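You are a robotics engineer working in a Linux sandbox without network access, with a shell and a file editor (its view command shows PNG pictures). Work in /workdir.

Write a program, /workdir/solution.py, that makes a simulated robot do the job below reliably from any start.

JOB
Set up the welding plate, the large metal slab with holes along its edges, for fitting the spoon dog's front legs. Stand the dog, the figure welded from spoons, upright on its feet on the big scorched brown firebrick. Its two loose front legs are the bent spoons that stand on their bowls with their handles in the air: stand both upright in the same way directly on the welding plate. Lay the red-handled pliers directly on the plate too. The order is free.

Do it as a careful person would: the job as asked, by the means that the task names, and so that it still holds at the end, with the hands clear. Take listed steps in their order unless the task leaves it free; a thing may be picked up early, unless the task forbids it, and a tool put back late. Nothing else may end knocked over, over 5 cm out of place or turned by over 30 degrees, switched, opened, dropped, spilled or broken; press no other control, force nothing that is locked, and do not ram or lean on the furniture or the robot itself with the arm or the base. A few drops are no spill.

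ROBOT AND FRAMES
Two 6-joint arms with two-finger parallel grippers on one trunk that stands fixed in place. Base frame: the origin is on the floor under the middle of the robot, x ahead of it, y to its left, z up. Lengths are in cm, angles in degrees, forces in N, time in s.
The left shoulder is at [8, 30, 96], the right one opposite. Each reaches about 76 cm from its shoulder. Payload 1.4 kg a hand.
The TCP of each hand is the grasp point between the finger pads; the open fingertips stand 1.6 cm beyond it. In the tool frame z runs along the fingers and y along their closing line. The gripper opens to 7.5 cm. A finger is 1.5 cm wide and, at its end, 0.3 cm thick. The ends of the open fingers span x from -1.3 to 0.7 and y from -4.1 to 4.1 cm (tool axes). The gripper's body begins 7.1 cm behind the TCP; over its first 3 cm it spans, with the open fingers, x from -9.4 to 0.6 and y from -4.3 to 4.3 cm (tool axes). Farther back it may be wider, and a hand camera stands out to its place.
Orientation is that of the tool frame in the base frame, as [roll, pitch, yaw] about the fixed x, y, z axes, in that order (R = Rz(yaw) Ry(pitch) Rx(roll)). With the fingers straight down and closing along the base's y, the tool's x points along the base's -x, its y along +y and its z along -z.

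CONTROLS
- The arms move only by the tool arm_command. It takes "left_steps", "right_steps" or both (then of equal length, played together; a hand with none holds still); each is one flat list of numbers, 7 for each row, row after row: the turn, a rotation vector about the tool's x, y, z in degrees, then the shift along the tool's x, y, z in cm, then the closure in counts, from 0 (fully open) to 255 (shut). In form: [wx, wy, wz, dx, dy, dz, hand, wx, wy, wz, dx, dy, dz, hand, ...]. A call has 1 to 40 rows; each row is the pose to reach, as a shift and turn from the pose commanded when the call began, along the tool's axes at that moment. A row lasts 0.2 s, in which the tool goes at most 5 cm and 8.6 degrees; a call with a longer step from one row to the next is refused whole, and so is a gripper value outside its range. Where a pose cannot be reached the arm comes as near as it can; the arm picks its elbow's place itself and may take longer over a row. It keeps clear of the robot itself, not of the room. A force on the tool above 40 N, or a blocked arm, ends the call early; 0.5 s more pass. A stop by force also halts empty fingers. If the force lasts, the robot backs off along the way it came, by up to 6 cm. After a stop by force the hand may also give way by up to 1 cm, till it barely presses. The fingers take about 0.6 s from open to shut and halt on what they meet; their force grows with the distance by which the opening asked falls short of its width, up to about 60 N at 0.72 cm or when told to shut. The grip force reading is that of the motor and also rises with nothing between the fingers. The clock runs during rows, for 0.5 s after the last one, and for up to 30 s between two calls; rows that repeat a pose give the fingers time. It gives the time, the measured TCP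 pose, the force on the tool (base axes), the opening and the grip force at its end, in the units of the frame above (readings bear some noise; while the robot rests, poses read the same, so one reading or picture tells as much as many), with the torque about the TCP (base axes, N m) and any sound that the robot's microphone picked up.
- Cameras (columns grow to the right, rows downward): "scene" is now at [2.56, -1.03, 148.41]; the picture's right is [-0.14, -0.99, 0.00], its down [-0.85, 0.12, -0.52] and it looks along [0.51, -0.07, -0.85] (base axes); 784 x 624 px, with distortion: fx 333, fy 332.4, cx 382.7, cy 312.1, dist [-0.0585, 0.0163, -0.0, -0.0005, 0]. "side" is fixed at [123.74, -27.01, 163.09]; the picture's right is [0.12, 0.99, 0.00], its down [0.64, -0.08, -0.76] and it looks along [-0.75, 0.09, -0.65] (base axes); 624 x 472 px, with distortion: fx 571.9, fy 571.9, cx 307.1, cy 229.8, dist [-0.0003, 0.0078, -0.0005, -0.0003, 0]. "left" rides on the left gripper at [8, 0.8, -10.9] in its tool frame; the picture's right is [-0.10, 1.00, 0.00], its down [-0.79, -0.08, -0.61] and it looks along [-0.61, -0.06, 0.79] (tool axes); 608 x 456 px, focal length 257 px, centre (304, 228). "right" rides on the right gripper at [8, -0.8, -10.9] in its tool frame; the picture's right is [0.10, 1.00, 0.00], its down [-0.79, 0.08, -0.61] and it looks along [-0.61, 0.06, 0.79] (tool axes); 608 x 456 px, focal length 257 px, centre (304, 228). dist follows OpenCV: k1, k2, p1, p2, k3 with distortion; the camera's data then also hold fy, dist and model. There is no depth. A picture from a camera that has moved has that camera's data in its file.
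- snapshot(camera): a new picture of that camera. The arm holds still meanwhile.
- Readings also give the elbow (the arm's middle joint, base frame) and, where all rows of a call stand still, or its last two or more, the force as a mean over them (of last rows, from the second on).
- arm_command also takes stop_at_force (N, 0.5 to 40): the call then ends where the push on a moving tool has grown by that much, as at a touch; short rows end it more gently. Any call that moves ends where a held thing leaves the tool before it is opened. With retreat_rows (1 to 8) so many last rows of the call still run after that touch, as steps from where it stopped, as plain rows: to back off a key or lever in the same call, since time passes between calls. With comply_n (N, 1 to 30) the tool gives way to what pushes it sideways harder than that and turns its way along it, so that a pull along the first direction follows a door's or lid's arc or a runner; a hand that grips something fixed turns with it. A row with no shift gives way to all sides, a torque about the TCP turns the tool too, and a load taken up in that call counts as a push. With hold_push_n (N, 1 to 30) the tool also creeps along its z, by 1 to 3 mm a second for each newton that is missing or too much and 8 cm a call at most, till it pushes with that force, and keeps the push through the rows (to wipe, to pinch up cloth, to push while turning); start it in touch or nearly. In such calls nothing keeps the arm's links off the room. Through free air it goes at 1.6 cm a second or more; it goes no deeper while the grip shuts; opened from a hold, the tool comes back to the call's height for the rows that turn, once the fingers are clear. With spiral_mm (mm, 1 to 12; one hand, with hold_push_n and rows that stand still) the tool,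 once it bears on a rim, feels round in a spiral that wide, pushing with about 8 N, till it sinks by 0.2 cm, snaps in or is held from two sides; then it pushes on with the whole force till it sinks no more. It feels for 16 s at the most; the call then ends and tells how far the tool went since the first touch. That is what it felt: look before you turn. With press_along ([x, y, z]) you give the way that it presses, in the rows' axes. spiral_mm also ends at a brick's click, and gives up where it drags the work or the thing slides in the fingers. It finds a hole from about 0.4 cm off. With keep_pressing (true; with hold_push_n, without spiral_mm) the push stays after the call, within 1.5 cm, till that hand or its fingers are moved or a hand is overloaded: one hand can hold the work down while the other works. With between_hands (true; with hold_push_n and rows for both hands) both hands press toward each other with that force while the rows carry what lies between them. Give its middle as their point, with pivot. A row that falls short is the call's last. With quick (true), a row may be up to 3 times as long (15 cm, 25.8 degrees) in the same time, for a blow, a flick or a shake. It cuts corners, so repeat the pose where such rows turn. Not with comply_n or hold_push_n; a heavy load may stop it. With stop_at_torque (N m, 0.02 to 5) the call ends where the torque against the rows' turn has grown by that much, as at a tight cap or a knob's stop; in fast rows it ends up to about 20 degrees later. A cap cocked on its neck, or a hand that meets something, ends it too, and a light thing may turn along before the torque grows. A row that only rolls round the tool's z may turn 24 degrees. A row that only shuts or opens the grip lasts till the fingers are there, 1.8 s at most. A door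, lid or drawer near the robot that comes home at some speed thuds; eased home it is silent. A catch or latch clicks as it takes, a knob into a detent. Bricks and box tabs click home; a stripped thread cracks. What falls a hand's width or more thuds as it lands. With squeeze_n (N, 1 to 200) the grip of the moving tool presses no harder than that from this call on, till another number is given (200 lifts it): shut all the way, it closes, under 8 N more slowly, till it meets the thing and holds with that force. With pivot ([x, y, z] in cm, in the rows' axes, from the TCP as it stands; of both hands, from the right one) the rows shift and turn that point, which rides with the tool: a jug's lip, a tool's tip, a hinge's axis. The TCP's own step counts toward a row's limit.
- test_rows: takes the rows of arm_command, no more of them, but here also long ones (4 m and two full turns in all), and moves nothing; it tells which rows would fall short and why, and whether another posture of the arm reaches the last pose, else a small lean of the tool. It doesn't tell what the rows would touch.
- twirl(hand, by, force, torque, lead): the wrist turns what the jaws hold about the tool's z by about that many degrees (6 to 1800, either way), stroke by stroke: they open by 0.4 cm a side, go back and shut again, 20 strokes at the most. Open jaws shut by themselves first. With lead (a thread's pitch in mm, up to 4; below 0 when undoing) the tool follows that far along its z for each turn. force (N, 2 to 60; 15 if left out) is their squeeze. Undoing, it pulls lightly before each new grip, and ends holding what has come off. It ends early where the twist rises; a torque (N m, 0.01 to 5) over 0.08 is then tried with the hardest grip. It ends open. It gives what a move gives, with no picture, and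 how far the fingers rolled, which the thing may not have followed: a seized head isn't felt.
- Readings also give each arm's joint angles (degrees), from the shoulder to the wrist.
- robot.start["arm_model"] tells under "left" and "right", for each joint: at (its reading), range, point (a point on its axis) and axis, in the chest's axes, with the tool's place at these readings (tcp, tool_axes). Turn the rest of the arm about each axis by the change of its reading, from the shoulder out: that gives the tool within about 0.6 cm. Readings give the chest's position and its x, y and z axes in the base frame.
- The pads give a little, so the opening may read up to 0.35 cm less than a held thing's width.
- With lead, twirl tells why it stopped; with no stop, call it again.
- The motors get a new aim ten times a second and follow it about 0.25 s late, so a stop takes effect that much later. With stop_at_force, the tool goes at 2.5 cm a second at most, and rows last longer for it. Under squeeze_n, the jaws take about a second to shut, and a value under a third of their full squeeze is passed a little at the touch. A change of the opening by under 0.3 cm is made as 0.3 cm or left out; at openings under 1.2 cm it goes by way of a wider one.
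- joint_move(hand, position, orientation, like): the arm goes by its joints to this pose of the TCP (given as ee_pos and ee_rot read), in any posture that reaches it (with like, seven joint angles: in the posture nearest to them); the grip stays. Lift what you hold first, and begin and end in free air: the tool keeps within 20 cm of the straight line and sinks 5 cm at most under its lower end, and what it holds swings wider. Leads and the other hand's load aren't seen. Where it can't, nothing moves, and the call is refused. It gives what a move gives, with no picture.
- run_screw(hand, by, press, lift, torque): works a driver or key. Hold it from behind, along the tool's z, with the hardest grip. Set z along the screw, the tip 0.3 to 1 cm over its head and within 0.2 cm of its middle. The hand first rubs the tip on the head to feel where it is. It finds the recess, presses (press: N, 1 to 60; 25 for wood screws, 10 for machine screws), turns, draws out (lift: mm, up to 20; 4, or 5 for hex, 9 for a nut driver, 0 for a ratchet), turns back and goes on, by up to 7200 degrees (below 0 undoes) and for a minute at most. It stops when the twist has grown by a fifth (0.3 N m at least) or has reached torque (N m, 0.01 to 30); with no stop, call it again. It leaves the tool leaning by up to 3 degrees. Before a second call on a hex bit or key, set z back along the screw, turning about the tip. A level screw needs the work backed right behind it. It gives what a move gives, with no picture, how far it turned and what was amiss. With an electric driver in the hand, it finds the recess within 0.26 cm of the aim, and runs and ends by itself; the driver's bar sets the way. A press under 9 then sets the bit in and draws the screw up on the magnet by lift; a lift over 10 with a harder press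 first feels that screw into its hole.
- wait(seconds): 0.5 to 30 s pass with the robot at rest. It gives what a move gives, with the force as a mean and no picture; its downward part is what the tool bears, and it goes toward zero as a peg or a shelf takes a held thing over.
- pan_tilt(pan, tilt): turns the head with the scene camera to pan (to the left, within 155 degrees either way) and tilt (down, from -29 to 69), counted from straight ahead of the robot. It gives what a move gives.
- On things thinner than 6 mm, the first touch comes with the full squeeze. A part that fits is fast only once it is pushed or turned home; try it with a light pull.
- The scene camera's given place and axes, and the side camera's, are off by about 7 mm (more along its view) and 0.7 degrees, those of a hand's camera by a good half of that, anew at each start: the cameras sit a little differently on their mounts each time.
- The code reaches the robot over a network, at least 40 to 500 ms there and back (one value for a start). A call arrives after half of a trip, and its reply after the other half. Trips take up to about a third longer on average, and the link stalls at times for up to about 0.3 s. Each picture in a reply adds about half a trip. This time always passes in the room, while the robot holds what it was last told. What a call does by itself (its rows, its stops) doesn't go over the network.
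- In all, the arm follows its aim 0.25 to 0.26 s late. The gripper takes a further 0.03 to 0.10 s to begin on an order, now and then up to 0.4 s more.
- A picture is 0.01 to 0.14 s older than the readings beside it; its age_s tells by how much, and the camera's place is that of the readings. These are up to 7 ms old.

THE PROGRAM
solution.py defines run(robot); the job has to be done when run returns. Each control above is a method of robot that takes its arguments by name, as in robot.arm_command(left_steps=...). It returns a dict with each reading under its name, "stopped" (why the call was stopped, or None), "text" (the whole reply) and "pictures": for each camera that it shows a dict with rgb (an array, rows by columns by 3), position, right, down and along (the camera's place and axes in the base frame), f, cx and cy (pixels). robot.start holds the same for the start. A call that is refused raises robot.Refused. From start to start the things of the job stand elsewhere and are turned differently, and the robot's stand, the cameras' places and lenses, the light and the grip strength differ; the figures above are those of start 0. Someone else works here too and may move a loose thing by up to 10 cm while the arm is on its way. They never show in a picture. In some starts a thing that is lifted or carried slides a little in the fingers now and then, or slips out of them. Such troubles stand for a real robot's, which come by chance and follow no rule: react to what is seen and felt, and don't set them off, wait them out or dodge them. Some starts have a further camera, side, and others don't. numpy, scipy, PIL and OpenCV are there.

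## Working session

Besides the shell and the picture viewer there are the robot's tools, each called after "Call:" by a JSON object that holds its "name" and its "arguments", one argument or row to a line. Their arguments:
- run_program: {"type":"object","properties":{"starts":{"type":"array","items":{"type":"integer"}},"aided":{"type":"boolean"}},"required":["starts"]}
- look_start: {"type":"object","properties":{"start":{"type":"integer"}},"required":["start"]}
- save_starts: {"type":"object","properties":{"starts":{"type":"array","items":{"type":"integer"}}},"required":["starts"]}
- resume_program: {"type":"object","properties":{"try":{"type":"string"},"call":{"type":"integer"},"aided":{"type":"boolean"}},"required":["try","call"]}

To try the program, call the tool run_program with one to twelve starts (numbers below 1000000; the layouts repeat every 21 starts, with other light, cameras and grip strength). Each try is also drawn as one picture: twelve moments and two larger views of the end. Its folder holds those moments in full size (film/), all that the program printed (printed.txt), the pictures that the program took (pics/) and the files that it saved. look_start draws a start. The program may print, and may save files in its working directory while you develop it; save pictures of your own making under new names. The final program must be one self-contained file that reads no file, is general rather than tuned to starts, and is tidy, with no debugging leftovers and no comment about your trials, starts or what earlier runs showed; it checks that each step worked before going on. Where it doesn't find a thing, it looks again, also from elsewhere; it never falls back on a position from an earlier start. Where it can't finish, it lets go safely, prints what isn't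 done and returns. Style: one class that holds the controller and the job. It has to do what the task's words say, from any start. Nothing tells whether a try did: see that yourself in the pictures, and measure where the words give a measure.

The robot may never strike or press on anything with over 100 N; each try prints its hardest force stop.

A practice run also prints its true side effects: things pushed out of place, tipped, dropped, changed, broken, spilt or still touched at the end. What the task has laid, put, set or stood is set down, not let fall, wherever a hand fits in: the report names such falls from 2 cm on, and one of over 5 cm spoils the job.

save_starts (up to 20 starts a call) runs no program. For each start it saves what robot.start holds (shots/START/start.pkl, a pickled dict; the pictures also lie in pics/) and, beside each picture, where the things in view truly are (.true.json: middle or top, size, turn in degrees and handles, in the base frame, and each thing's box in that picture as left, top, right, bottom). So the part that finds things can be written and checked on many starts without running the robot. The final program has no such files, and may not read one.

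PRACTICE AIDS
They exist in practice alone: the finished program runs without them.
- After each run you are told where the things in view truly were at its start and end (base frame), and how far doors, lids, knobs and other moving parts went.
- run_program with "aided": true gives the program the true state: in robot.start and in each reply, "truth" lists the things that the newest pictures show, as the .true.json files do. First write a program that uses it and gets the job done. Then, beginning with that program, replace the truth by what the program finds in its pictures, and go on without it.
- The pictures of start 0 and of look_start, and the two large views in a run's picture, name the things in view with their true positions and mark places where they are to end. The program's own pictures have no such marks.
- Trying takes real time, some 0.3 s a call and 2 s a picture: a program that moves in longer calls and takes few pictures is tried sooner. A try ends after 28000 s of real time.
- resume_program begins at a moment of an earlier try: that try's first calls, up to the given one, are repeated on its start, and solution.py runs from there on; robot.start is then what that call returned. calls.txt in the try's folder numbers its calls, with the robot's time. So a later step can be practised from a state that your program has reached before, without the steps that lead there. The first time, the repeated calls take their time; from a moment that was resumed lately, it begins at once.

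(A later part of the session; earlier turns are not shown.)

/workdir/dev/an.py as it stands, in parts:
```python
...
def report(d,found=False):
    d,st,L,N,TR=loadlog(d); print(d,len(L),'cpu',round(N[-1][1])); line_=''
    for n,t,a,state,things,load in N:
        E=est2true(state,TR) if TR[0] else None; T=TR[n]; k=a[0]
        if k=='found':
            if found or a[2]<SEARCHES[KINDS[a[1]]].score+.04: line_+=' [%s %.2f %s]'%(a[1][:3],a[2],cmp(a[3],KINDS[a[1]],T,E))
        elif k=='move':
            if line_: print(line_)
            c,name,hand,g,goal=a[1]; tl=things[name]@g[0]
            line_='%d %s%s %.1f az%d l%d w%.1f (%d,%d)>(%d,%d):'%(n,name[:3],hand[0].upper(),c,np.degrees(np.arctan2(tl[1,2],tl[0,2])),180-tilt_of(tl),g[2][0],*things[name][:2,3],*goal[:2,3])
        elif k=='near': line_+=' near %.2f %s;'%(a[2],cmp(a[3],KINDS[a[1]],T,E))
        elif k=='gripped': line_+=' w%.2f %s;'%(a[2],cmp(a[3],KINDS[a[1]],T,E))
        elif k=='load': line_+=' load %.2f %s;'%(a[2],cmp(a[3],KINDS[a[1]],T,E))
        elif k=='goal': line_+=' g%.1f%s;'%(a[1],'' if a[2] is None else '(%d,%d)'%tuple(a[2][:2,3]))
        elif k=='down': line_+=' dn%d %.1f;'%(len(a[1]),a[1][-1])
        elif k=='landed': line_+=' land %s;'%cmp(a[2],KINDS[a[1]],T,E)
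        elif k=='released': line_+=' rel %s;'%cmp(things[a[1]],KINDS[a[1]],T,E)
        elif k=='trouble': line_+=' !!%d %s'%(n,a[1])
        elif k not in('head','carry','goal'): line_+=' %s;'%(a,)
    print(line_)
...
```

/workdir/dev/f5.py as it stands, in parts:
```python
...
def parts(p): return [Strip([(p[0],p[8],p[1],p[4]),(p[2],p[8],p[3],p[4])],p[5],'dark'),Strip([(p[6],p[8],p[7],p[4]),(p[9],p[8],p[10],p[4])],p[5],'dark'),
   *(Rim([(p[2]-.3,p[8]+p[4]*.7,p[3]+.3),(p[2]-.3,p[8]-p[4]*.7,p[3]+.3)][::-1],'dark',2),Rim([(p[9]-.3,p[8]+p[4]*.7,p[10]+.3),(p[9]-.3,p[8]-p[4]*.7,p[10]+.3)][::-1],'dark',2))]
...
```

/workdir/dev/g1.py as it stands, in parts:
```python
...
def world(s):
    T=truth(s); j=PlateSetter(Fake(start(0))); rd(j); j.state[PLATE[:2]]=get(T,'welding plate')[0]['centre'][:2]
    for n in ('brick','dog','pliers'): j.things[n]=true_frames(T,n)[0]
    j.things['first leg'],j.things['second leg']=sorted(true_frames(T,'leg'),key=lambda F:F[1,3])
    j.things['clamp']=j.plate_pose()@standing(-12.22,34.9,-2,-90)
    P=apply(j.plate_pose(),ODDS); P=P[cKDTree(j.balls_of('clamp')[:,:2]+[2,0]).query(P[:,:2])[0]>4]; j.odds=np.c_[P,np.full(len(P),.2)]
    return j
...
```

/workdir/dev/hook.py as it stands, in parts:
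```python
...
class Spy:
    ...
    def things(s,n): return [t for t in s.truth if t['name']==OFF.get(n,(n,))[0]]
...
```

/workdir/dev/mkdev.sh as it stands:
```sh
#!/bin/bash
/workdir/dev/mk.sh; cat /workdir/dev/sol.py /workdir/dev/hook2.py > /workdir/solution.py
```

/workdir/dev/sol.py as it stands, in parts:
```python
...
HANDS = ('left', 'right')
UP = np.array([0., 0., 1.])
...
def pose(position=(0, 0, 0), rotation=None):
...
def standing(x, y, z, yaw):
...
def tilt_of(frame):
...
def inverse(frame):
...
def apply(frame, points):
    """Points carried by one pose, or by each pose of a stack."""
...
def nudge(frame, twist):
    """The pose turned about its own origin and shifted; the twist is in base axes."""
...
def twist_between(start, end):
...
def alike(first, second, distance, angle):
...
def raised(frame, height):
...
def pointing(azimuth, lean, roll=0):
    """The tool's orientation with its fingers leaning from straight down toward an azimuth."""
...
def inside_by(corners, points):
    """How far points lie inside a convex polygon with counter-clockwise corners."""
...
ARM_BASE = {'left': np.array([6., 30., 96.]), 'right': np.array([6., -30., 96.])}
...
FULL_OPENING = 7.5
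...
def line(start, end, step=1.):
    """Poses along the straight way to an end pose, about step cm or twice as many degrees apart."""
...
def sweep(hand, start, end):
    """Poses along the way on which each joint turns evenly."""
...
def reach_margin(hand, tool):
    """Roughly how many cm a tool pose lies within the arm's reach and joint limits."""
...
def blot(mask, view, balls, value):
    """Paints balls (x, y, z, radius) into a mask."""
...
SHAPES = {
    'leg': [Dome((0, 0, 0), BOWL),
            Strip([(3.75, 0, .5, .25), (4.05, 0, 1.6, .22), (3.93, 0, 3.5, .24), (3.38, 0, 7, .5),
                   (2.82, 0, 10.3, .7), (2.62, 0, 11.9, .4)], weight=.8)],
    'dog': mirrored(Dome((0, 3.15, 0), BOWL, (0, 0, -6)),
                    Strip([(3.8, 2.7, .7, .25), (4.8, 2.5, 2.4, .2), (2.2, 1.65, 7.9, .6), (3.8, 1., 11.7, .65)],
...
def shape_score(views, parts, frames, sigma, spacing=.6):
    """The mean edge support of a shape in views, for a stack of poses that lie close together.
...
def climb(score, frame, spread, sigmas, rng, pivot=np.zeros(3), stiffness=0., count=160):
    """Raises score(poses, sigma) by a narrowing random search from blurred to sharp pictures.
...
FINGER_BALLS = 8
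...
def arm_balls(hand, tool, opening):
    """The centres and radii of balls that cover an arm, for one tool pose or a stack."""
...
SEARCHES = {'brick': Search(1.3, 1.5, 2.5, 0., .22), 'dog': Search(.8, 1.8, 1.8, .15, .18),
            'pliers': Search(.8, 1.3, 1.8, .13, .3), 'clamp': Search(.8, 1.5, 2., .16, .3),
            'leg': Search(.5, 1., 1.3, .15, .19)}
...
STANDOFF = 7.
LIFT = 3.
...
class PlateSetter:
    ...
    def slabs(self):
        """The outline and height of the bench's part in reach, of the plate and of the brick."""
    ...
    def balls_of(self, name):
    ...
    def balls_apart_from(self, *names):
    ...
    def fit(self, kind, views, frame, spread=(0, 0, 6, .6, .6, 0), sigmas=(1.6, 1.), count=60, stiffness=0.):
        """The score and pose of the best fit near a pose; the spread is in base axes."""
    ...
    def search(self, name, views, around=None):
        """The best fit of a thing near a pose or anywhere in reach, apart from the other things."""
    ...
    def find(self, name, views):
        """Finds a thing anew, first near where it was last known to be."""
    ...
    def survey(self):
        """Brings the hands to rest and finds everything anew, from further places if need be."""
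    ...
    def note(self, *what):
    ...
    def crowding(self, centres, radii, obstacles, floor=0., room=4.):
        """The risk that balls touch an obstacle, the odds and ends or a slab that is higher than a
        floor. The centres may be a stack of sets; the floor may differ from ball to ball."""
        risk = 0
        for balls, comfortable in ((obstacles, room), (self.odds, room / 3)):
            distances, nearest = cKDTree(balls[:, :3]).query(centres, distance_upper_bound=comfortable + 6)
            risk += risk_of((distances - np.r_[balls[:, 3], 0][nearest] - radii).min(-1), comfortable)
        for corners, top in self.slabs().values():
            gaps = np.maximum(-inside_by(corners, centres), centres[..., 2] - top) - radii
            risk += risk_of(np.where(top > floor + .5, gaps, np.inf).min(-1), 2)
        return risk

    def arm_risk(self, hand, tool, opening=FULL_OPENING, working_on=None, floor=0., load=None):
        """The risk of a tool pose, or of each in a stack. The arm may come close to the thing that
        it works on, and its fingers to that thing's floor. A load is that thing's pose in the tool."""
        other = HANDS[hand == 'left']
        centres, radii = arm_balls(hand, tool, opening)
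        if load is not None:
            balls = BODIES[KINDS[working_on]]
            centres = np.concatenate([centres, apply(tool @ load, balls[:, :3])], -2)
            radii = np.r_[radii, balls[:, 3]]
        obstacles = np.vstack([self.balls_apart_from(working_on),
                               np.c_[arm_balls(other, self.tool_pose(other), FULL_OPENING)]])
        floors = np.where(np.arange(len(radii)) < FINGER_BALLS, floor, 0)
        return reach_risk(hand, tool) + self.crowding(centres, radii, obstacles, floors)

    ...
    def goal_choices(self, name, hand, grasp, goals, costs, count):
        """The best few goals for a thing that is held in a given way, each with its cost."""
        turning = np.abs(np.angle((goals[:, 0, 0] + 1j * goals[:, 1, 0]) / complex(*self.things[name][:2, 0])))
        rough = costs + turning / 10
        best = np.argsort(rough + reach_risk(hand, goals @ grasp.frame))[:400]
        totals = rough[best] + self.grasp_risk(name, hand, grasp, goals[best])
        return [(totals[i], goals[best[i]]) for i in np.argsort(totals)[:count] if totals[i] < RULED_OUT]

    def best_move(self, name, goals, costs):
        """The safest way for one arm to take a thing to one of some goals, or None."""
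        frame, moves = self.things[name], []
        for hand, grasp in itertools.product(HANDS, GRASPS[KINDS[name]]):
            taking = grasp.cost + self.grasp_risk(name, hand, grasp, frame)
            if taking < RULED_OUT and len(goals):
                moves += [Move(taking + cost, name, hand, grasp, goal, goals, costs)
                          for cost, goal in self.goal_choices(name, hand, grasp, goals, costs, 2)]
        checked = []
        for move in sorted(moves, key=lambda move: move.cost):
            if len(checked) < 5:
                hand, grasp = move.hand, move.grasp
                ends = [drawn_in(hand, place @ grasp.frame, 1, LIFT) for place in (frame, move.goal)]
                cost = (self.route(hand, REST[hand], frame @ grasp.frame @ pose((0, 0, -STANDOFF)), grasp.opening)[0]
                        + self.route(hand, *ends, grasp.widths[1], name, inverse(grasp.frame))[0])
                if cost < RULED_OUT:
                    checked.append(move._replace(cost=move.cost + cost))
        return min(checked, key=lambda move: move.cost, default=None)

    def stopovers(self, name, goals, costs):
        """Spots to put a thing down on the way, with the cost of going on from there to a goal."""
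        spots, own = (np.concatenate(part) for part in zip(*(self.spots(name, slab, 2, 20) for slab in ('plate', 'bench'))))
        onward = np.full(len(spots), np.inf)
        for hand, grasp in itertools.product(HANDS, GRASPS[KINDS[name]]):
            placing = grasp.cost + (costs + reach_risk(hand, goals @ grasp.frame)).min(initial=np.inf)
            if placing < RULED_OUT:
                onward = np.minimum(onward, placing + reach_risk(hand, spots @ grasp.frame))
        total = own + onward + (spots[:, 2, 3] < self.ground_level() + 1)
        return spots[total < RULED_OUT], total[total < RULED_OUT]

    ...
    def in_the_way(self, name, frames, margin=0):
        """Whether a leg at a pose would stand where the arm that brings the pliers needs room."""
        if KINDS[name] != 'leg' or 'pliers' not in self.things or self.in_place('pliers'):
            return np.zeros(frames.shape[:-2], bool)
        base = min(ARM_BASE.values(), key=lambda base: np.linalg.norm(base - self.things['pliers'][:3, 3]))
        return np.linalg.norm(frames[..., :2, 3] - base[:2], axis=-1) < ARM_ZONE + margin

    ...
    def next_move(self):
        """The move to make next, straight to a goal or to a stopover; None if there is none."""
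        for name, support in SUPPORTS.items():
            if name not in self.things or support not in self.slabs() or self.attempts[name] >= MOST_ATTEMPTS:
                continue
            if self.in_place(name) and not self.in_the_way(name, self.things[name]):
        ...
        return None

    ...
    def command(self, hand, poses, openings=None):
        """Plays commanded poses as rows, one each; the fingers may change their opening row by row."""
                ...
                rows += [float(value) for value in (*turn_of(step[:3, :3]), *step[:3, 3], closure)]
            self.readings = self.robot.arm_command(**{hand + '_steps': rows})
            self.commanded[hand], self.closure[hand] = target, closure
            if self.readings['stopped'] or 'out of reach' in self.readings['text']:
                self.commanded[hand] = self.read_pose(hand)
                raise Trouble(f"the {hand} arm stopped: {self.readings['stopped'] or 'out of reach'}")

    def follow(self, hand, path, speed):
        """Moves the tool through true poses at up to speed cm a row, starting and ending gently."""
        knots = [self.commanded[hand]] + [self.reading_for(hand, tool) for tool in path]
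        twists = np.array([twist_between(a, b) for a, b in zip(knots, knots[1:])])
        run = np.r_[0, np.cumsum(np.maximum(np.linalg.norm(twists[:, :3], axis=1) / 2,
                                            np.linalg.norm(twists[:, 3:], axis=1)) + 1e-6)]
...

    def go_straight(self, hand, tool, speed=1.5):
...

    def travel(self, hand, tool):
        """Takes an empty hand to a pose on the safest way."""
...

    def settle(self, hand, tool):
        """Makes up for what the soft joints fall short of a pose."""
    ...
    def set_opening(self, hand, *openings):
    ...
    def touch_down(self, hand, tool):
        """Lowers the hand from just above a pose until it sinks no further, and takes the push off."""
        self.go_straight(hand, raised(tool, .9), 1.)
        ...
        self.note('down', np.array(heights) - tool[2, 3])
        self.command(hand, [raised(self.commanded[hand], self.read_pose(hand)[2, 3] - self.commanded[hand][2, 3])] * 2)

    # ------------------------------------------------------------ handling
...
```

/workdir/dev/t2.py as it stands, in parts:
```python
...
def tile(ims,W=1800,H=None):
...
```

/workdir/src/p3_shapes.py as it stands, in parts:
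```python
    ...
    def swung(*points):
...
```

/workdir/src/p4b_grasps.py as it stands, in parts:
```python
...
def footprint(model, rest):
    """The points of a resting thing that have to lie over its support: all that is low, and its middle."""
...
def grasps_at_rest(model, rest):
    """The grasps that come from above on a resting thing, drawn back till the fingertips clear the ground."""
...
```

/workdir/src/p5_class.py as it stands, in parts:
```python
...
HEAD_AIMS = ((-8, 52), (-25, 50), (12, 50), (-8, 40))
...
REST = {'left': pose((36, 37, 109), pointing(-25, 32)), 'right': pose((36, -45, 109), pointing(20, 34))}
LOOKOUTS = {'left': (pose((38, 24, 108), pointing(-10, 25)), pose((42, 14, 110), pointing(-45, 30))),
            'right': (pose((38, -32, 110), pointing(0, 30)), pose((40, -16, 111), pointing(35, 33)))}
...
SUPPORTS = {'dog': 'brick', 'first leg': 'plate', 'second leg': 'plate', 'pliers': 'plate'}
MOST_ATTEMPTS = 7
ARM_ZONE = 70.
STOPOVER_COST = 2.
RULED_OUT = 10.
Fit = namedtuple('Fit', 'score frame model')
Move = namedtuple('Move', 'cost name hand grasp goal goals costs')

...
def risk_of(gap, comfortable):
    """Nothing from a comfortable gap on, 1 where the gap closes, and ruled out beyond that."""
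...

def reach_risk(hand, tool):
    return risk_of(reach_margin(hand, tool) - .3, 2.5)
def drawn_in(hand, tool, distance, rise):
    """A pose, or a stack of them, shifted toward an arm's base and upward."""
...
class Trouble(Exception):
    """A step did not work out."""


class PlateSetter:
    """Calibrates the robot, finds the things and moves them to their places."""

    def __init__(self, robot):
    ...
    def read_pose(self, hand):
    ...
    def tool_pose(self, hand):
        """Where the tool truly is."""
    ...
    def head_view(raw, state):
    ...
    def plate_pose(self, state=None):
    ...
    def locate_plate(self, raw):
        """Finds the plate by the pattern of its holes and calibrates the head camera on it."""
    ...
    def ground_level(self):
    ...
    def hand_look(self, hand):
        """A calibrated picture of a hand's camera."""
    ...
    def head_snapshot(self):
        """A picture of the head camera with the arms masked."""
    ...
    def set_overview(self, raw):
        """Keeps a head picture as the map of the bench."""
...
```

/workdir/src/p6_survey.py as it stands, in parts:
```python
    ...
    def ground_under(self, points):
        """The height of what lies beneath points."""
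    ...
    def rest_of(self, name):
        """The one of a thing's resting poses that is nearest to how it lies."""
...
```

```bash
cd /workdir/src && cat > p7_plan.py <<'E'

    # ------------------------------------------------------------ planning

    def crowding(self, centres, radii, obstacles, floor=0., room=4.):
        """The risk that balls touch an obstacle, the odds and ends or a slab that is higher than a
        floor. The centres may be a stack of sets; the floor may differ from ball to ball."""
        risk = 0
        for balls, comfortable in ((obstacles, room), (self.odds, room / 3)):
            distances, nearest = cKDTree(balls[:, :3]).query(centres, distance_upper_bound=comfortable + 6)
            risk += risk_of((distances - np.r_[balls[:, 3], 0][nearest] - radii).min(-1), comfortable)
        for corners, top in self.slabs().values():
            gaps = np.maximum(-inside_by(corners, centres), centres[..., 2] - top) - radii
            risk += risk_of(np.where(top > floor + .5, gaps, np.inf).min(-1), 2)
        return risk

    def arm_risk(self, hand, tool, opening=FULL_OPENING, working_on=None, floor=0., load=None):
        """The risk of a tool pose, or of each in a stack. The arm may come close to the thing that
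        it works on, and its fingers to that thing's floor. A load is that thing's pose in the tool."""
        other = HANDS[hand == 'left']
        centres, radii = arm_balls(hand, tool, opening)
        if load is not None:
            balls = self.models[working_on].balls
            centres = np.concatenate([centres, apply(tool @ load, balls[:, :3])], -2)
            radii = np.r_[radii, balls[:, 3]]
        obstacles = np.vstack([self.balls_apart_from(working_on),
                               np.c_[arm_balls(other, self.tool_pose(other), FULL_OPENING)]])
        floors = np.where(np.arange(len(radii)) < FINGER_BALLS, floor, 0)
        return reach_risk(hand, tool) + self.crowding(centres, radii, obstacles, floors)

    def grasp_risks(self, name, hand, grasp, frames):
        """For a thing at each of some poses, the risk of coming to it or leaving it, and of lifting it."""
        tools = frames @ grasp.frame
        risks = reach_risk(hand, drawn_in(hand, tools, 1, LIFT)) / 2 + RULED_OUT * (reach_margin(hand, tools) < 0)
        free = risks < RULED_OUT
        floors = self.ground_under(frames[free, :3, 3])[:, None]
        risks[free] += np.max([self.arm_risk(hand, tools[free] @ pose((0, 0, -back)), grasp.opening, name, floors)
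                               for back in (0, STANDOFF / 2, STANDOFF)], 0)
        return risks

    def route(self, hand, start, end, opening, working_on=None, load=None):
        """The cost and the poses of the safest way between two tool poses. A load is not swung
        about, and is kept as low as may be."""
        distances = [np.linalg.norm((tool[:3, 3] - ARM_BASE[hand])[:2]) for tool in (start, end)]
        routes = []
        for rise, radius in itertools.product((0, 2, 4, 7, 11, 16), np.unique(np.minimum(RADII, max(distances)))):
            level = min(start[2, 3], end[2, 3]) + rise
            first, last = (drawn_in(hand, tool, max(distance - radius, 0), max(level - tool[2, 3], 0))
                           for tool, distance in zip((start, end), distances))
            across = sweep(hand, first, last) if load is None else line(first, last, 1.5)
            path = np.concatenate([line(start, first, 1.5), across, line(last, end, 1.5)])
            risks = self.arm_risk(hand, path, opening, working_on, load=load)
            blocked = risks >= RULED_OUT
            cost = risks[~blocked].sum() / 10 + len(path) / 100 + RULED_OUT * blocked[3:].sum()
            if load is not None:
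                points = apply(path @ load, self.models[working_on].balls[:, :3])
                cost += np.maximum(points[..., 2].min(1) - self.ground_under(points.mean(1)) - 5, 0).sum() / 80
            routes.append((cost, path))
        return min(routes, key=lambda entry: entry[0])

    def spots(self, name, support, rest, step, turn_step):
        """Free poses for a resting thing on a slab, and how little each one is to be liked."""
        model = self.models[name]
        corners, top = self.slabs()[support]
        places = np.mgrid[25:80:step, -65:52:step].reshape(2, -1).T
        places = places[inside_by(corners, places) > 1]
        frames = np.repeat([standing(0, 0, top, yaw) for yaw in range(0, 360, turn_step)], len(places), 0)
        frames[:, :2, 3] = np.tile(places, (360 // turn_step, 1))
        costs = 2 * risk_of(inside_by(corners, apply(frames, footprint(model, rest))).min(-1) - 1, 3)
        frames, costs = frames[costs < RULED_OUT] @ rest, costs[costs < RULED_OUT]
        balls = model.balls[::3]
        costs += self.crowding(apply(frames, balls[:, :3]), balls[:, 3] + .7, self.balls_apart_from(name), top, 8)
        return frames[costs < RULED_OUT], costs[costs < RULED_OUT]

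    def goal_choices(self, name, hand, grasp, goals, costs, count):
        """The best few goals for a thing that is held in a given way, each with its cost."""
        cosines = ((goals[:, :3, :3] * self.things[name][:3, :3]).sum((1, 2)) - 1) / 2
        rough = costs + np.arccos(np.clip(cosines, -1, 1)) / 10
        best = np.argsort(rough + reach_risk(hand, goals @ grasp.frame))[:400]
        totals = rough[best] + self.grasp_risks(name, hand, grasp, goals[best])
        return [(totals[i], goals[best[i]]) for i in np.argsort(totals)[:count] if totals[i] < RULED_OUT]

    def ways_to_hold(self, name):
        return itertools.product(HANDS, grasps_at_rest(self.models[name], self.rest_of(name)))

    def ways_to_take(self, name):
        """The cost, hand and grasp of each way in which a thing can be taken where it is."""
        ways = [(grasp.cost + self.grasp_risks(name, hand, grasp, self.things[name][None])[0], hand, grasp)
                for hand, grasp in self.ways_to_hold(name)]
        return [way for way in ways if way[0] < RULED_OUT]

    def best_move(self, name, goals, costs):
        """The safest way for one arm to take a thing to one of some goals, or None."""
        moves = [Move(taking + cost, name, hand, grasp, goal, goals, costs)
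                 for taking, hand, grasp in self.ways_to_take(name)
                 for cost, goal in self.goal_choices(name, hand, grasp, goals, costs, 2)]
        checked = []
        for move in sorted(moves, key=lambda move: move.cost):
            if len(checked) < 5:
                hand, grasp = move.hand, move.grasp
                taking, leaving = (frame @ grasp.frame for frame in (self.things[name], move.goal))
                cost = (self.route(hand, REST[hand], taking @ pose((0, 0, -STANDOFF)), grasp.opening)[0]
                        + self.route(hand, drawn_in(hand, taking, 1, LIFT), drawn_in(hand, leaving, 1, LIFT),
                                     grasp.widths[1], name, inverse(grasp.frame))[0])
                if cost < RULED_OUT:
                    checked.append(move._replace(cost=move.cost + cost))
        return min(checked, key=lambda move: move.cost, default=None)

    def stopovers(self, name, goals, costs):
        """Spots to put a thing down on the way, with the cost of going on from there to a goal."""
        spots, own = map(np.concatenate, zip(*(self.spots(name, slab, self.rest_of(name), 2, 20)
                                               for slab in ('plate', 'bench'))))
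        own += self.ground_under(spots[:, :3, 3]) < self.ground_level() + 1
        ways_on = [(grasp.cost + cost, hand, grasp) for hand, grasp in self.ways_to_hold(name)
                   for cost, _ in self.goal_choices(name, hand, grasp, goals, costs, 1)]
        rough = own.copy()
        for ways in (self.ways_to_take(name), ways_on):
            spots, own, rough = (values[rough < RULED_OUT] for values in (spots, own, rough))
            rough += least([cost + reach_risk(hand, spots @ grasp.frame) for cost, hand, grasp in ways])
        best = np.argsort(rough)[:800]
        total = own[best] + least([cost + self.grasp_risks(name, hand, grasp, spots[best])
                                   for cost, hand, grasp in ways_on])
        return spots[best][total < RULED_OUT], total[total < RULED_OUT]

    def in_place(self, name):
        """Whether a thing has been seen standing properly, and wholly, on the support that the job names."""
        if name in self.unseen or SUPPORTS[name] not in self.slabs():
            return False
        frame, (corners, top) = self.things[name], self.slabs()[SUPPORTS[name]]
        return (tilt_of(frame) < 10 and abs(frame[2, 3] - top) < .5
                and inside_by(corners, apply(frame, footprint(self.models[name], np.eye(4)))).min() > 0)

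    def in_the_way(self, name, frames, margin=0):
        """Whether a leg at a pose would stand where the arm that brings the pliers needs room."""
        if self.models[name] is not LEG or 'pliers' in self.unseen or self.in_place('pliers'):
            return np.zeros(frames.shape[:-2], bool)
        base = min(ARM_BASE.values(), key=lambda base: np.linalg.norm(base - self.things['pliers'][:3, 3]))
        return np.linalg.norm(frames[..., :2, 3] - base[:2], axis=-1) < ARM_ZONE + margin

    def goals(self, name):
        spots, costs = self.spots(name, SUPPORTS[name], np.eye(4), 1.5, 10)
        free = ~self.in_the_way(name, spots, 2)
        return (spots[free], costs[free]) if free.any() else (spots, costs)

    def next_move(self):
        """The move to make next, straight to a goal or to a stopover; None if there is none."""
        for name, support in SUPPORTS.items():
            if self.unseen & {name, support} or self.attempts[name] >= MOST_ATTEMPTS:
                continue
            if self.in_place(name) and name not in self.dropped and not self.in_the_way(name, self.things[name]):
                continue
            goals, costs = self.goals(name)
            moves = [self.best_move(name, goals, costs)]
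            detour = STOPOVER_COST * (1 + self.attempts[name] / 2)
            if not self.in_place(name) and (moves[0] is None or moves[0].cost > detour):
                spots, onward = self.stopovers(name, goals, costs)
                moves.append(self.best_move(name, spots, onward + detour))
            if any(moves):
                return min(filter(None, moves), key=lambda move: move.cost)
        return None

E
python - <<'E'
p=open('p5_class.py').read()
p=p.replace('''def reach_risk(hand, tool):''','''def least(costs):
    """The least of several arrays of costs, place by place."""
    return np.min(costs, 0) if costs else np.inf


def reach_risk(hand, tool):''')
p=p.replace("RULED_OUT = 10.\n","RULED_OUT = 10.\nRADII = (80, 54, 48, 42, 36)\n")
open('p5_class.py','w').write(p)

p=open('p8_motion.py').read()
a=p.index("            self.readings = self.robot.arm_command"); b=p.index("    def follow")
p=p[:a]+'''            try:
                self.readings = self.robot.arm_command(**{hand + '_steps': rows})
            except self.robot.Refused as refusal:
                raise Trouble(f'the {hand} arm refused a move: {refusal}') from refusal
            self.commanded[hand], self.closure[hand] = target, closure
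            stopped = self.readings['stopped'] or 'out of reach' * ('out of reach' in self.readings['text'])
            if stopped:
                self.commanded[hand] = self.read_pose(hand)
                raise (Slip if 'left the tool' in stopped else Trouble)(f'the {hand} arm stopped: {stopped}')

'''+p[b:]
a=p.index("    def travel"); b=p.index("    def settle")
p=p[:a]+'''    def travel(self, hand, tool, tries=3):
        """Takes an empty hand to a pose on the safest way."""
        try:
            if not alike(self.tool_pose(hand), tool, 1.5, 4):
                self.follow(hand, self.route(hand, self.tool_pose(hand), tool, self.opening(hand))[1], 3.5)
        except Trouble:
            if tries == 1:
                raise
            self.travel(hand, tool, tries - 1)

'''+p[b:]
p=p.replace('''until it sinks no further, and takes the push off."""''','''until it sinks no further."""''')
p=p.replace('''        self.command(hand, [raised(self.commanded[hand], self.read_pose(hand)[2, 3] - self.commanded[hand][2, 3])] * 2)
''','''
    def ease_off(self, hand):
        """Takes the downward push off."""
        self.command(hand, [raised(self.commanded[hand], self.read_pose(hand)[2, 3] - self.commanded[hand][2, 3])] * 2)
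''')
open('p8_motion.py','w').write(p)
p=open('p5_class.py').read()
p=p.replace('''    """A step did not work out."""
''','''    """A step did not work out."""


class Slip(Trouble):
    """The held thing has left the fingers."""
''')
open('p5_class.py','w').write(p)
E
cat > p9_job.py <<'E'
    # ------------------------------------------------------------ handling

    def close_views(self):
        """What the head and both hands see, with the clamp hidden since it may stand in front."""
        views = [self.hand_look(hand)[0] for hand in HANDS]
        views.insert(0, self.head_view(self.head_snapshot(), self.state))
        if 'clamp' in self.things:
            for view in views:
                blot(view.hidden, view, self.balls_of('clamp'), 1)
        return views

    def check_others(self, name, views):
        """Makes sure that the things besides the one at hand are still where they were."""
        hidden = np.maximum(self.overview.hidden, views[0].hidden)
        for frame in [self.things[name]] + [self.load_pose()] * bool(self.hold):
            blot(hidden, views[0], self.balls_of(name, frame) + [0, 0, 0, .8], 1)
        pair = [view._replace(hidden=hidden, cache={}) for view in (self.head_view(self.overview, self.state), views[0])]
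        for other in set(self.things) - self.unseen - {name}:
            before, now = (shape_score([view], self.models[other].parts, self.things[other][None], 1.2)[0] for view in pair)
            self.note('other', other, before, now)
            if before > .15 and now < before / 3:
                last = self.things[other]
                self.find(other, views)
                if not alike(self.things[other], last, 1.5, 15):
                    raise Trouble(f'the {other} has been moved')

    def approach(self, move):
        """Brings the open hand in front of a thing, and finds the thing exactly from there."""
        name, hand, grasp = move.name, move.hand, move.grasp
        self.set_opening(hand, grasp.opening)
        self.travel(hand, self.things[name] @ grasp.frame @ pose((0, 0, -STANDOFF)))
        views = self.close_views()
        found = self.fit(self.models[name], views, self.things[name], (0, 0, 3, .5, .5, 0), (2.5, 1.5, 1., .8), 120, .005)
        self.note('near', name, found.score, found.frame)
        if found.score < found.model.search.score * .85 or not alike(found.frame, self.things[name], 1.5, 15):
            self.find(name, views)
            raise Trouble(f'the {name} is no longer where it was')
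        self.things[name] = found.frame
        self.check_others(name, views)

    def grip(self, move):
        name, hand, grasp = move.name, move.hand, move.grasp
        tool = self.things[name] @ grasp.frame
        if apply(tool, FINGERTIPS)[:, 2].min() < self.ground_under(tool[:3, 3]) + .5:
            self.touch_down(hand, tool)
        else:
            self.go_straight(hand, tool)
            self.settle(hand, tool)
        self.set_opening(hand, *np.arange(grasp.opening - .7, grasp.widths[0], -.7), 0)
        self.hold, self.load = move, inverse(self.tool_pose(hand)) @ self.things[name]
        self.note('gripped', name, self.opening(hand), self.things[name])
        if not self.width_fits():
            self.let_go()
            raise Trouble(f'the fingers have not shut on the {name} properly')

    def width_fits(self):
        """Whether the shut fingers stand as far apart as the held thing is wide."""
        least_width, most_width = self.hold.grasp.widths
        return least_width <= self.opening(self.hold.hand) <= most_width

    def load_pose(self):
        return self.tool_pose(self.hold.hand) @ self.load

    def load_height(self):
        """How high the held thing's lowest part is above what lies beneath it."""
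        balls = self.balls_of(self.hold.name, self.load_pose())
        return (balls[:, 2] - self.ground_under(balls)).min()

    def lift(self):
        hand = self.hold.hand
        above = drawn_in(hand, self.tool_pose(hand), 1, LIFT)
        self.go_straight(hand, raised(above, .5), 1.)
        self.settle(hand, above)

    def measure_load(self, views):
        """Measures how the held thing sits in the fingers, where it may have slid down or swung.
        Tells whether the pictures show it."""
        model, tool = self.models[self.hold.name], self.tool_pose(self.hold.hand)

        def score(frames, sigma):
            return shape_score(views, model.parts, frames @ self.load, sigma)

        def refined(start):
            return climb(score, start, (2, 4, 2, .4, .25, .4), (3, 2, 1.2, .8), self.rng, stiffness=.003, count=120)

        slid = [nudge(tool, np.r_[swing * tool[:3, 1], -drop * UP])
                for drop in (0, .8, 1.6, 2.4) for swing in range(-32, 33, 8) if drop or swing]
        slid.sort(key=lambda start: -score(start[None], 3)[0])
        value, found = refined(tool)
        other_value, other = max(map(refined, slid[:3]), key=lambda entry: entry[0])
        if other_value > 1.15 * value + .01:
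            value, found = other_value, other
        self.note('load', self.hold.name, value, found @ self.load)
        seen = value >= model.search.score * .7
        if seen:
            self.load = inverse(tool) @ found @ self.load
        return seen

    def check_load(self):
        """Makes sure that the thing hangs in the fingers."""
        views = self.close_views()
        seen = self.measure_load(views)
        if self.load_height() < .5 or not (seen or self.width_fits()):
            raise Trouble(f'the {self.hold.name} does not hang in the fingers')
        self.check_others(self.hold.name, views)

    def route_with_load(self, goal):
        name, hand = self.hold.name, self.hold.hand
        return self.route(hand, self.tool_pose(hand), drawn_in(hand, goal @ inverse(self.load), 1, LIFT),
                          self.opening(hand), name, self.load)

    def goal_for_load(self):
        """The best of the move's goals for the thing as it really sits in the fingers."""
        move = self.hold
        choices = self.goal_choices(move.name, move.hand, move.grasp._replace(frame=inverse(self.load)),
                                    move.goals, move.costs, 6)
        cost, goal = min(((cost + self.route_with_load(goal)[0], goal) for cost, goal in choices),
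                         key=lambda entry: entry[0], default=(np.inf, None))
        self.note('goal', cost, goal)
        if cost >= 2 * RULED_OUT:
            raise Trouble(f'the {move.name} cannot be set down as it is held')
        return goal

    def carry(self, goal):
        """Takes the held thing to just above a pose."""
        path = self.route_with_load(goal)[1]
        self.follow(self.hold.hand, path, 2.)
        self.settle(self.hold.hand, path[-1])

    def set_down(self, goal):
        """Stands the held thing at a pose and lets go of it. The dog tips forward easily, so the
        front finger stays close to its tail while the fingers open."""
        name, hand = self.hold.name, self.hold.hand
        self.touch_down(hand, goal @ inverse(self.load))
        self.ease_off(hand)
        self.things[name] = goal
        self.dropped.discard(name)
        self.note('landed', name, self.load_pose())
        if name == 'dog' and tilt_of(goal) < 10:
            self.set_opening(hand, .7)
            self.command(hand, [pose(.5 * goal[:3, 0]) @ self.commanded[hand]] * 2)
        self.let_go()
        self.note('released', name)

    def let_go(self):
        hand, opening = self.hold.hand, self.hold.grasp.opening
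        self.hold = None
        self.set_opening(hand, *np.arange(max(self.opening(hand), .7) + .5, opening, .35), opening)

    def back_off(self, hand, distance):
        self.go_straight(hand, self.tool_pose(hand) @ pose((0, 0, -distance)))

    def make(self, move):
        """Takes a thing to a goal, and chooses the goal anew where the thing has slid on the way."""
        self.approach(move)
        self.grip(move)
        self.lift()
        self.check_load()
        for _ in range(3):
            goal, load = self.goal_for_load(), self.load
            self.carry(goal)
            self.check_load()
            if alike(load, self.load, 1.5, 7):
                break
        self.set_down(goal)
        self.back_off(move.hand, STANDOFF)

    def put_back(self):
        """Returns the held thing to where it was taken from."""
        place = self.things[self.hold.name]
        if not alike(self.load_pose(), place, 5, 30):
            self.carry(place)
        self.set_down(place)

    def put_down_here(self):
        self.set_down(raised(self.load_pose(), -self.load_height()))

    def recover(self, move, trouble):
        """Ends a move that went wrong, with the hand empty and clear."""
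        for remedy in (self.put_back, self.put_down_here):
            if self.hold and not isinstance(trouble, Slip):
                try:
                    remedy()
                except Trouble as further_trouble:
                    trouble = further_trouble
        if self.hold and isinstance(trouble, Slip):
            self.things[move.name] = raised(self.load_pose(), -self.load_height())
            self.dropped.add(move.name)
        if self.hold:
            self.let_go()
        self.back_off(move.hand, 4)

    # ------------------------------------------------------------ the job

    def start_up(self):
        """Lifts the hands out of the head's view and calibrates the cameras and the arms."""
        for hand in HANDS:
            start = self.tool_pose(hand)
            back = pose((-6, 0, 6)) @ start
            high = pose((27, 1.2 * ARM_BASE[hand][1], 105), pointing(0, 25))
            self.follow(hand, np.concatenate([line(start, back), sweep(hand, back, high), sweep(hand, high, REST[hand])]), 3.5)
        for pan, tilt in HEAD_AIMS:
            self.readings = self.robot.pan_tilt(pan=pan, tilt=tilt)
            picture = self.head_snapshot()
            if self.locate_plate(picture):
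                break
        else:
            raise Trouble('the welding plate was not found')
        self.set_overview(picture)
        for hand in HANDS:
            for lookout in (*LOOKOUTS[hand], REST[hand]):
                self.follow(hand, sweep(hand, self.tool_pose(hand), lookout), 3.5)
                if lookout is not REST[hand]:
                    self.hand_look(hand)

    def move_things(self):
        """Makes one move after another, and looks at the whole bench after each."""
        while True:
            self.survey()
            move = self.next_move()
            if move is None:
                return
            self.attempts[move.name] += 1
            self.note('move', move)
            try:
                self.make(move)
            except Trouble as trouble:
                self.note('trouble', trouble)
                self.recover(move, trouble)

    def work(self):
        try:
            self.start_up()
            self.move_things()
        except Trouble as trouble:
            print(f'Cannot go on: {trouble}.')
        for name, support in SUPPORTS.items():
            if not self.in_place(name):
                print(f'Not done: the {name} has not been seen in its place on the {support}.')


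def run(robot):
    PlateSetter(robot).work()
E
cd ../dev && cat > mk.sh <<'E'
#!/bin/bash
# builds /workdir/dev/sol.py (clean + dev aliases) from the parts
cat /workdir/src/p*.py > /workdir/dev/sol.py
cat >> /workdir/dev/sol.py <<'F'
KINDS={n:n.split()[-1] for n in MODELS}; SHAPES={KINDS[n]:m[0].parts for n,m in MODELS.items()}; SEARCHES={KINDS[n]:m[0].search for n,m in MODELS.items()}
F
E
./mk.sh; sed -i "s/    j.things\['clamp'\]=j.plate_pose()@standing(-12.22,34.9,-2,-90)/    j.things['clamp']=j.plate_pose()@standing(-12.22,34.9,-2,-90); j.unseen=set()/" g1.py
export OMP_NUM_THREADS=1 OPENBLAS_NUM_THREADS=1; python g1.py 0 1 & python g1.py 4 11; wait
```

```text
4 dogR 1.3[64,-8,90 y-120 az-58>-26 l62 r8.2/3.1] firL 3.4[49,-17,87 y59 az-35>-23 l55 r13.6/3.0] firR 0.6[60,-32,87 y59 az-16>-16 l36 r9.3/3.7] secL 3.0[49,-17,87 y-120 az-17>-36 l55 r14.6/2.7] secR 0.7[52,-46,87 y-120 az-43>-43 l36 r7.4/8.6] pliL 1.9[49,-23,87 y-90 az-61>-61 l46 r6.4/2.3] [] 27s
0 dogR 1.1[58,-8,90 y-109 az-55>-13 l48 r9.0/4.1] firR 1.7[56,-38,87 y100 az14>16 l55 r3.6/14.2] secL 3.0[45,-19,87 y-120 az-5>-36 l55 r11.2/3.3] secR 0.6[44,-32,87 y-120 az-43>-43 l36 r8.5/11.9] pliL 3.1[48,-22,87 y-69 az-71>-51 l43 r6.8/1.9] [] 29s
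1 dogR 1.2[58,-12,90 y-130 az-57>-35 l55 r10.9/5.3] firR 1.6[55,-35,87 y100 az18>19 l45 r4.3/12.0] secR 2.2[49,-48,87 y-160 az24>19 l54 r5.0/11.0] pliL 2.4[43,-28,87 y-90 az-61>-61 l46 r10.8/2.0] [] 30s
11 dogR 1.4[64,-4,90 y-109 az-58>-16 l62 r7.0/2.5] firL 3.4[49,-11,87 y59 az-44>-20 l45 r9.6/3.1] firR 0.6[55,-26,87 y59 az-16>-16 l36 r6.7/7.0] secL 3.2[51,-13,87 y140 az-15>-40 l45 r15.4/3.5] secR 0.5[50,-40,87 y119 az63>43 l36 r7.7/8.3] pliL 2.3[49,-20,87 y-90 az-61>-61 l46 r5.8/4.6] [] 35s
```

```bash
cd /workdir/dev && export OMP_NUM_THREADS=1 OPENBLAS_NUM_THREADS=1; (python g1.py 2 3 5 6 7 8 9 10 > o0.txt &  python g1.py 12 13 14 15 16 17 18 19 20 > o1.txt; wait); cat o0.txt o1.txt | sed -e 's/ az[-0-9>]*//g' -e 's/ y[-0-9]*//g' -e 's/,87//g'
```

```text
2 dogR 1.4[58,-4,90 l55 r7.9/4.5] firR 3.1[58,-23 l55 r0.8/13.8] secL 2.7[45,-15 l45 r13.0/3.4] secR 0.8[46,-34 l36 r7.6/12.3] pliL 2.0[44,-17 l30 r9.2/2.8] [] 34s
3 dogR 1.1[58,-8,90 l48 r9.0/4.1] firR 2.0[50,-29 l54 r1.8/8.2] secL 3.1[45,-17 l55 r12.7/4.8] secR 0.7[46,-46 l36 r7.8/13.4] pliL 2.5[43,-23 l43 r6.8/2.9] [] 28s
5 dogR 1.1[58,-8,90 l48 r9.0/4.1] firR 2.1[46,-44 l54 r5.2/9.5] secL 3.0[45,-19 l55 r12.7/3.3] secR 0.5[54,-24 l36 r8.5/7.1] pliL 2.4[44,-23 l43 r6.8/2.6] [] 33s
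6 dogR 1.4[58,-4,90 l55 r7.9/4.5] firL 4.0[45,-11 l45 r12.0/3.2] firR 0.4[55,-30 l36 r12.7/5.4] secL 2.7[45,-15 l45 r14.0/2.6] secR 0.7[44,-41 l36 r11.2/14.3] pliL 2.0[44,-17 l30 r9.2/2.8] [] 36s
7 dogR 1.1[58,-8,90 l48 r9.0/4.1] firR 2.5[46,-30 l45 r1.2/15.8] secL 3.1[45,-17 l55 r12.7/4.8] secR 0.7[52,-42 l36 r7.8/9.2] pliL 3.3[43,-23 l43 r6.8/2.9] [] 34s
8 dogR 1.1[58,-8,90 l48 r9.0/4.1] firR 1.9[46,-30 l55 r2.1/8.4] secR 2.7[48,-44 l54 r1.5/10.0] pliL 3.3[48,-20 l43 r6.8/2.3] [] 25s
9 dogR 2.6[54,-4,90 l48 r7.0/5.2] firR 3.4[45,-17 l55 r6.1/10.7] firR 0.3[43,-32 l36 r11.3/7.9] secL 3.4[41,-13 l45 r11.9/3.8] secR 0.5[56,-22 l36 r10.5/5.8] pliL 2.0[38,-17 l23 r9.4/2.7] [] 29s
10 dogR 1.5[54,-8,90 l48 r9.2/6.1] firR 1.8[50,-28 l45 r3.7/8.8] secL 3.4[39,-15 l45 r13.5/3.9] secR 0.5[40,-42 l36 r14.4/11.9] pliL 2.0[40,-23 l41 r6.8/2.9] [] 27s
12 dogR 1.1[58,-8,90 l48 r9.0/4.1] firR 1.5[49,-29 l54 r3.7/8.8] secL 3.4[45,-17 l54 r12.5/3.0] secR 0.5[46,-44 l36 r13.5/7.8] pliL 2.7[43,-23 l43 r6.8/2.9] [] 27s
13 dogR 1.3[64,-8,90 l62 r8.2/3.1] firL 3.7[49,-17 l55 r14.1/3.0] firR 0.6[60,-32 l36 r9.3/3.7] secL 3.1[49,-17 l55 r15.6/2.7] secR 0.7[52,-46 l36 r7.4/8.6] pliL 1.9[49,-23 l46 r6.4/2.3] [] 26s
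14 dogR 1.1[58,-8,90 l48 r9.0/4.1] firR 1.9[50,-28 l55 r3.9/8.9] secL 3.1[45,-17 l55 r12.7/4.8] secR 0.7[46,-42 l36 r7.8/13.2] pliL 2.8[43,-23 l43 r6.8/2.9] [] 31s
15 dogR 1.4[58,-4,90 l55 r7.9/4.5] firL 3.1[45,-15 l45 r8.8/3.4] firR 0.8[46,-40 l36 r7.6/13.0] secL 2.9[45,-15 l45 r14.6/2.7] secR 0.6[56,-24 l36 r7.2/4.6] pliL 2.0[44,-17 l30 r9.2/2.8] [] 38s
16 dogR 1.1[58,-8,90 l48 r9.0/4.1] firR 2.2[48,-29 l54 r5.0/14.9] secL 3.1[45,-17 l55 r12.7/4.8] secR 0.7[48,-44 l36 r7.8/12.6] pliL 3.1[43,-23 l43 r6.8/2.9] [] 35s
17 dogR 1.2[58,-12,90 l55 r10.9/5.3] firR 1.5[48,-29 l54 r5.2/8.6] secR 2.7[50,-48 l54 r1.6/15.5] pliL 3.6[43,-26 l46 r10.8/3.3] [] 26s
18 dogR 1.4[64,-4,90 l62 r7.0/2.5] firL 4.4[49,-9 l45 r8.3/1.9] firR 0.5[60,-18 l45 r12.6/4.9] secL 3.5[49,-11 l54 r14.7/4.2] secR 0.4[56,-32 l36 r10.3/6.0] pliL 2.0[49,-20 l46 r5.8/4.6] [] 33s
19 dogR 1.1[58,-8,90 l48 r9.0/4.1] firR 2.4[54,-29 l54 r4.1/10.7] secL 3.5[45,-17 l45 r15.8/4.3] secR 0.4[46,-42 l36 r11.0/7.9] pliL 2.2[44,-24 l46 r9.1/3.7] [] 32s
20 dogR 1.4[54,-12,90 l48 r11.1/6.6] firR 1.6[42,-47 l45 r3.4/14.2] secR 1.9[49,-32 l55 r3.6/13.2] pliL 2.4[38,-29 l46 r11.1/3.2] [] 22s
```

```bash
cd /workdir/dev && export OMP_NUM_THREADS=1 OPENBLAS_NUM_THREADS=1; cat > f8.py <<'E'
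from f1 import *
for j,views,T,s in load():
    for rnd in range(2):
        t=time.time(); out=[]; j.note=lambda *a:out.append('%s %.2f'%(a[1][:3],a[2]))
        for n in MODELS: j.find(n,views)
        err=[min(np.linalg.norm((F-G)[:2,3])+abs(twist_between(F,G)[2])/10 for G in T.get(KINDS[n],[j.plate_pose()@standing(-12.2,34.9,-2,-90)])) for n,F in j.things.items()]
        print(s[-4:],np.array(err).round(1),*out,[m is j.models['pliers'] for m in MODELS['pliers']].index(True),j.unseen,'%.0fs'%(time.time()-t))
E
python f8.py
```

```text
art1 [0.1 0.1 0.5 0.2 0.4 0.3] bri 0.32 dog 0.25 pli 0.51 cla 0.57 fir 0.37 sec 0.23 0 set() 36s
art1 [0.1 0.2 0.5 0.2 0.5 0.4] bri 0.32 dog 0.25 pli 0.51 cla 0.57 fir 0.37 sec 0.23 0 set() 7s
rt11 [0.1 0.1 0.2 0.3 0.2 0.3] bri 0.30 dog 0.28 pli 0.48 cla 0.57 fir 0.38 sec 0.27 0 set() 37s
rt11 [0.1 0.1 0.2 0.2 0.2 0.3] bri 0.30 dog 0.28 pli 0.48 cla 0.57 fir 0.38 sec 0.28 0 set() 7s
rt12 [0.3 0.2 0.4 0.2 0.4 0.4] bri 0.33 dog 0.29 pli 0.50 cla 0.51 fir 0.37 sec 0.34 0 set() 39s
rt12 [0.3 0.2 0.4 0.2 0.4 0.3] bri 0.33 dog 0.30 pli 0.50 cla 0.51 fir 0.37 sec 0.34 0 set() 7s
rt20 [0.2 0.2 0.5 0.1 0.3 0.6] bri 0.35 dog 0.31 pli 0.54 cla 0.51 fir 0.42 sec 0.31 0 set() 38s
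rt20 [0.1 0.1 0.4 0.2 0.4 0.7] bri 0.35 dog 0.31 pli 0.54 cla 0.50 fir 0.42 sec 0.31 0 set() 7s
rt27 [0.1 0.2 0.5 0.5 0.5 0.6] bri 0.33 dog 0.29 pli 0.51 cla 0.51 fir 0.34 sec 0.25 0 set() 39s
rt27 [0.1 0.2 0.5 0.4 0.5 0.6] bri 0.33 dog 0.29 pli 0.51 cla 0.51 fir 0.34 sec 0.25 0 set() 7s
art9 [0.2 0.2 0.4 0.1 0.4 0.4] bri 0.32 dog 0.33 pli 0.56 cla 0.45 fir 0.42 sec 0.31 0 set() 37s
art9 [0.2 0.2 0.4 0.1 0.5 0.4] bri 0.32 dog 0.33 pli 0.56 cla 0.45 fir 0.42 sec 0.31 0 set() 6s
```

```bash
cd /workdir/dev && ./mkdev.sh && python - <<'E'
import re
p=open('an.py').read()
p=p.replace("elif k not in('head','carry','goal')","elif k=='other':\n            if a[2]>.15 and a[3]<a[2]*.55: line_+=' o[%s %.2f>%.2f]'%(a[1][:3],a[2],a[3])\n        elif k not in('head','carry','goal')")
open('an.py','w').write(p)
E
python -c "import ast;ast.parse(open('../solution.py').read())"
```

```text
(no output)
```

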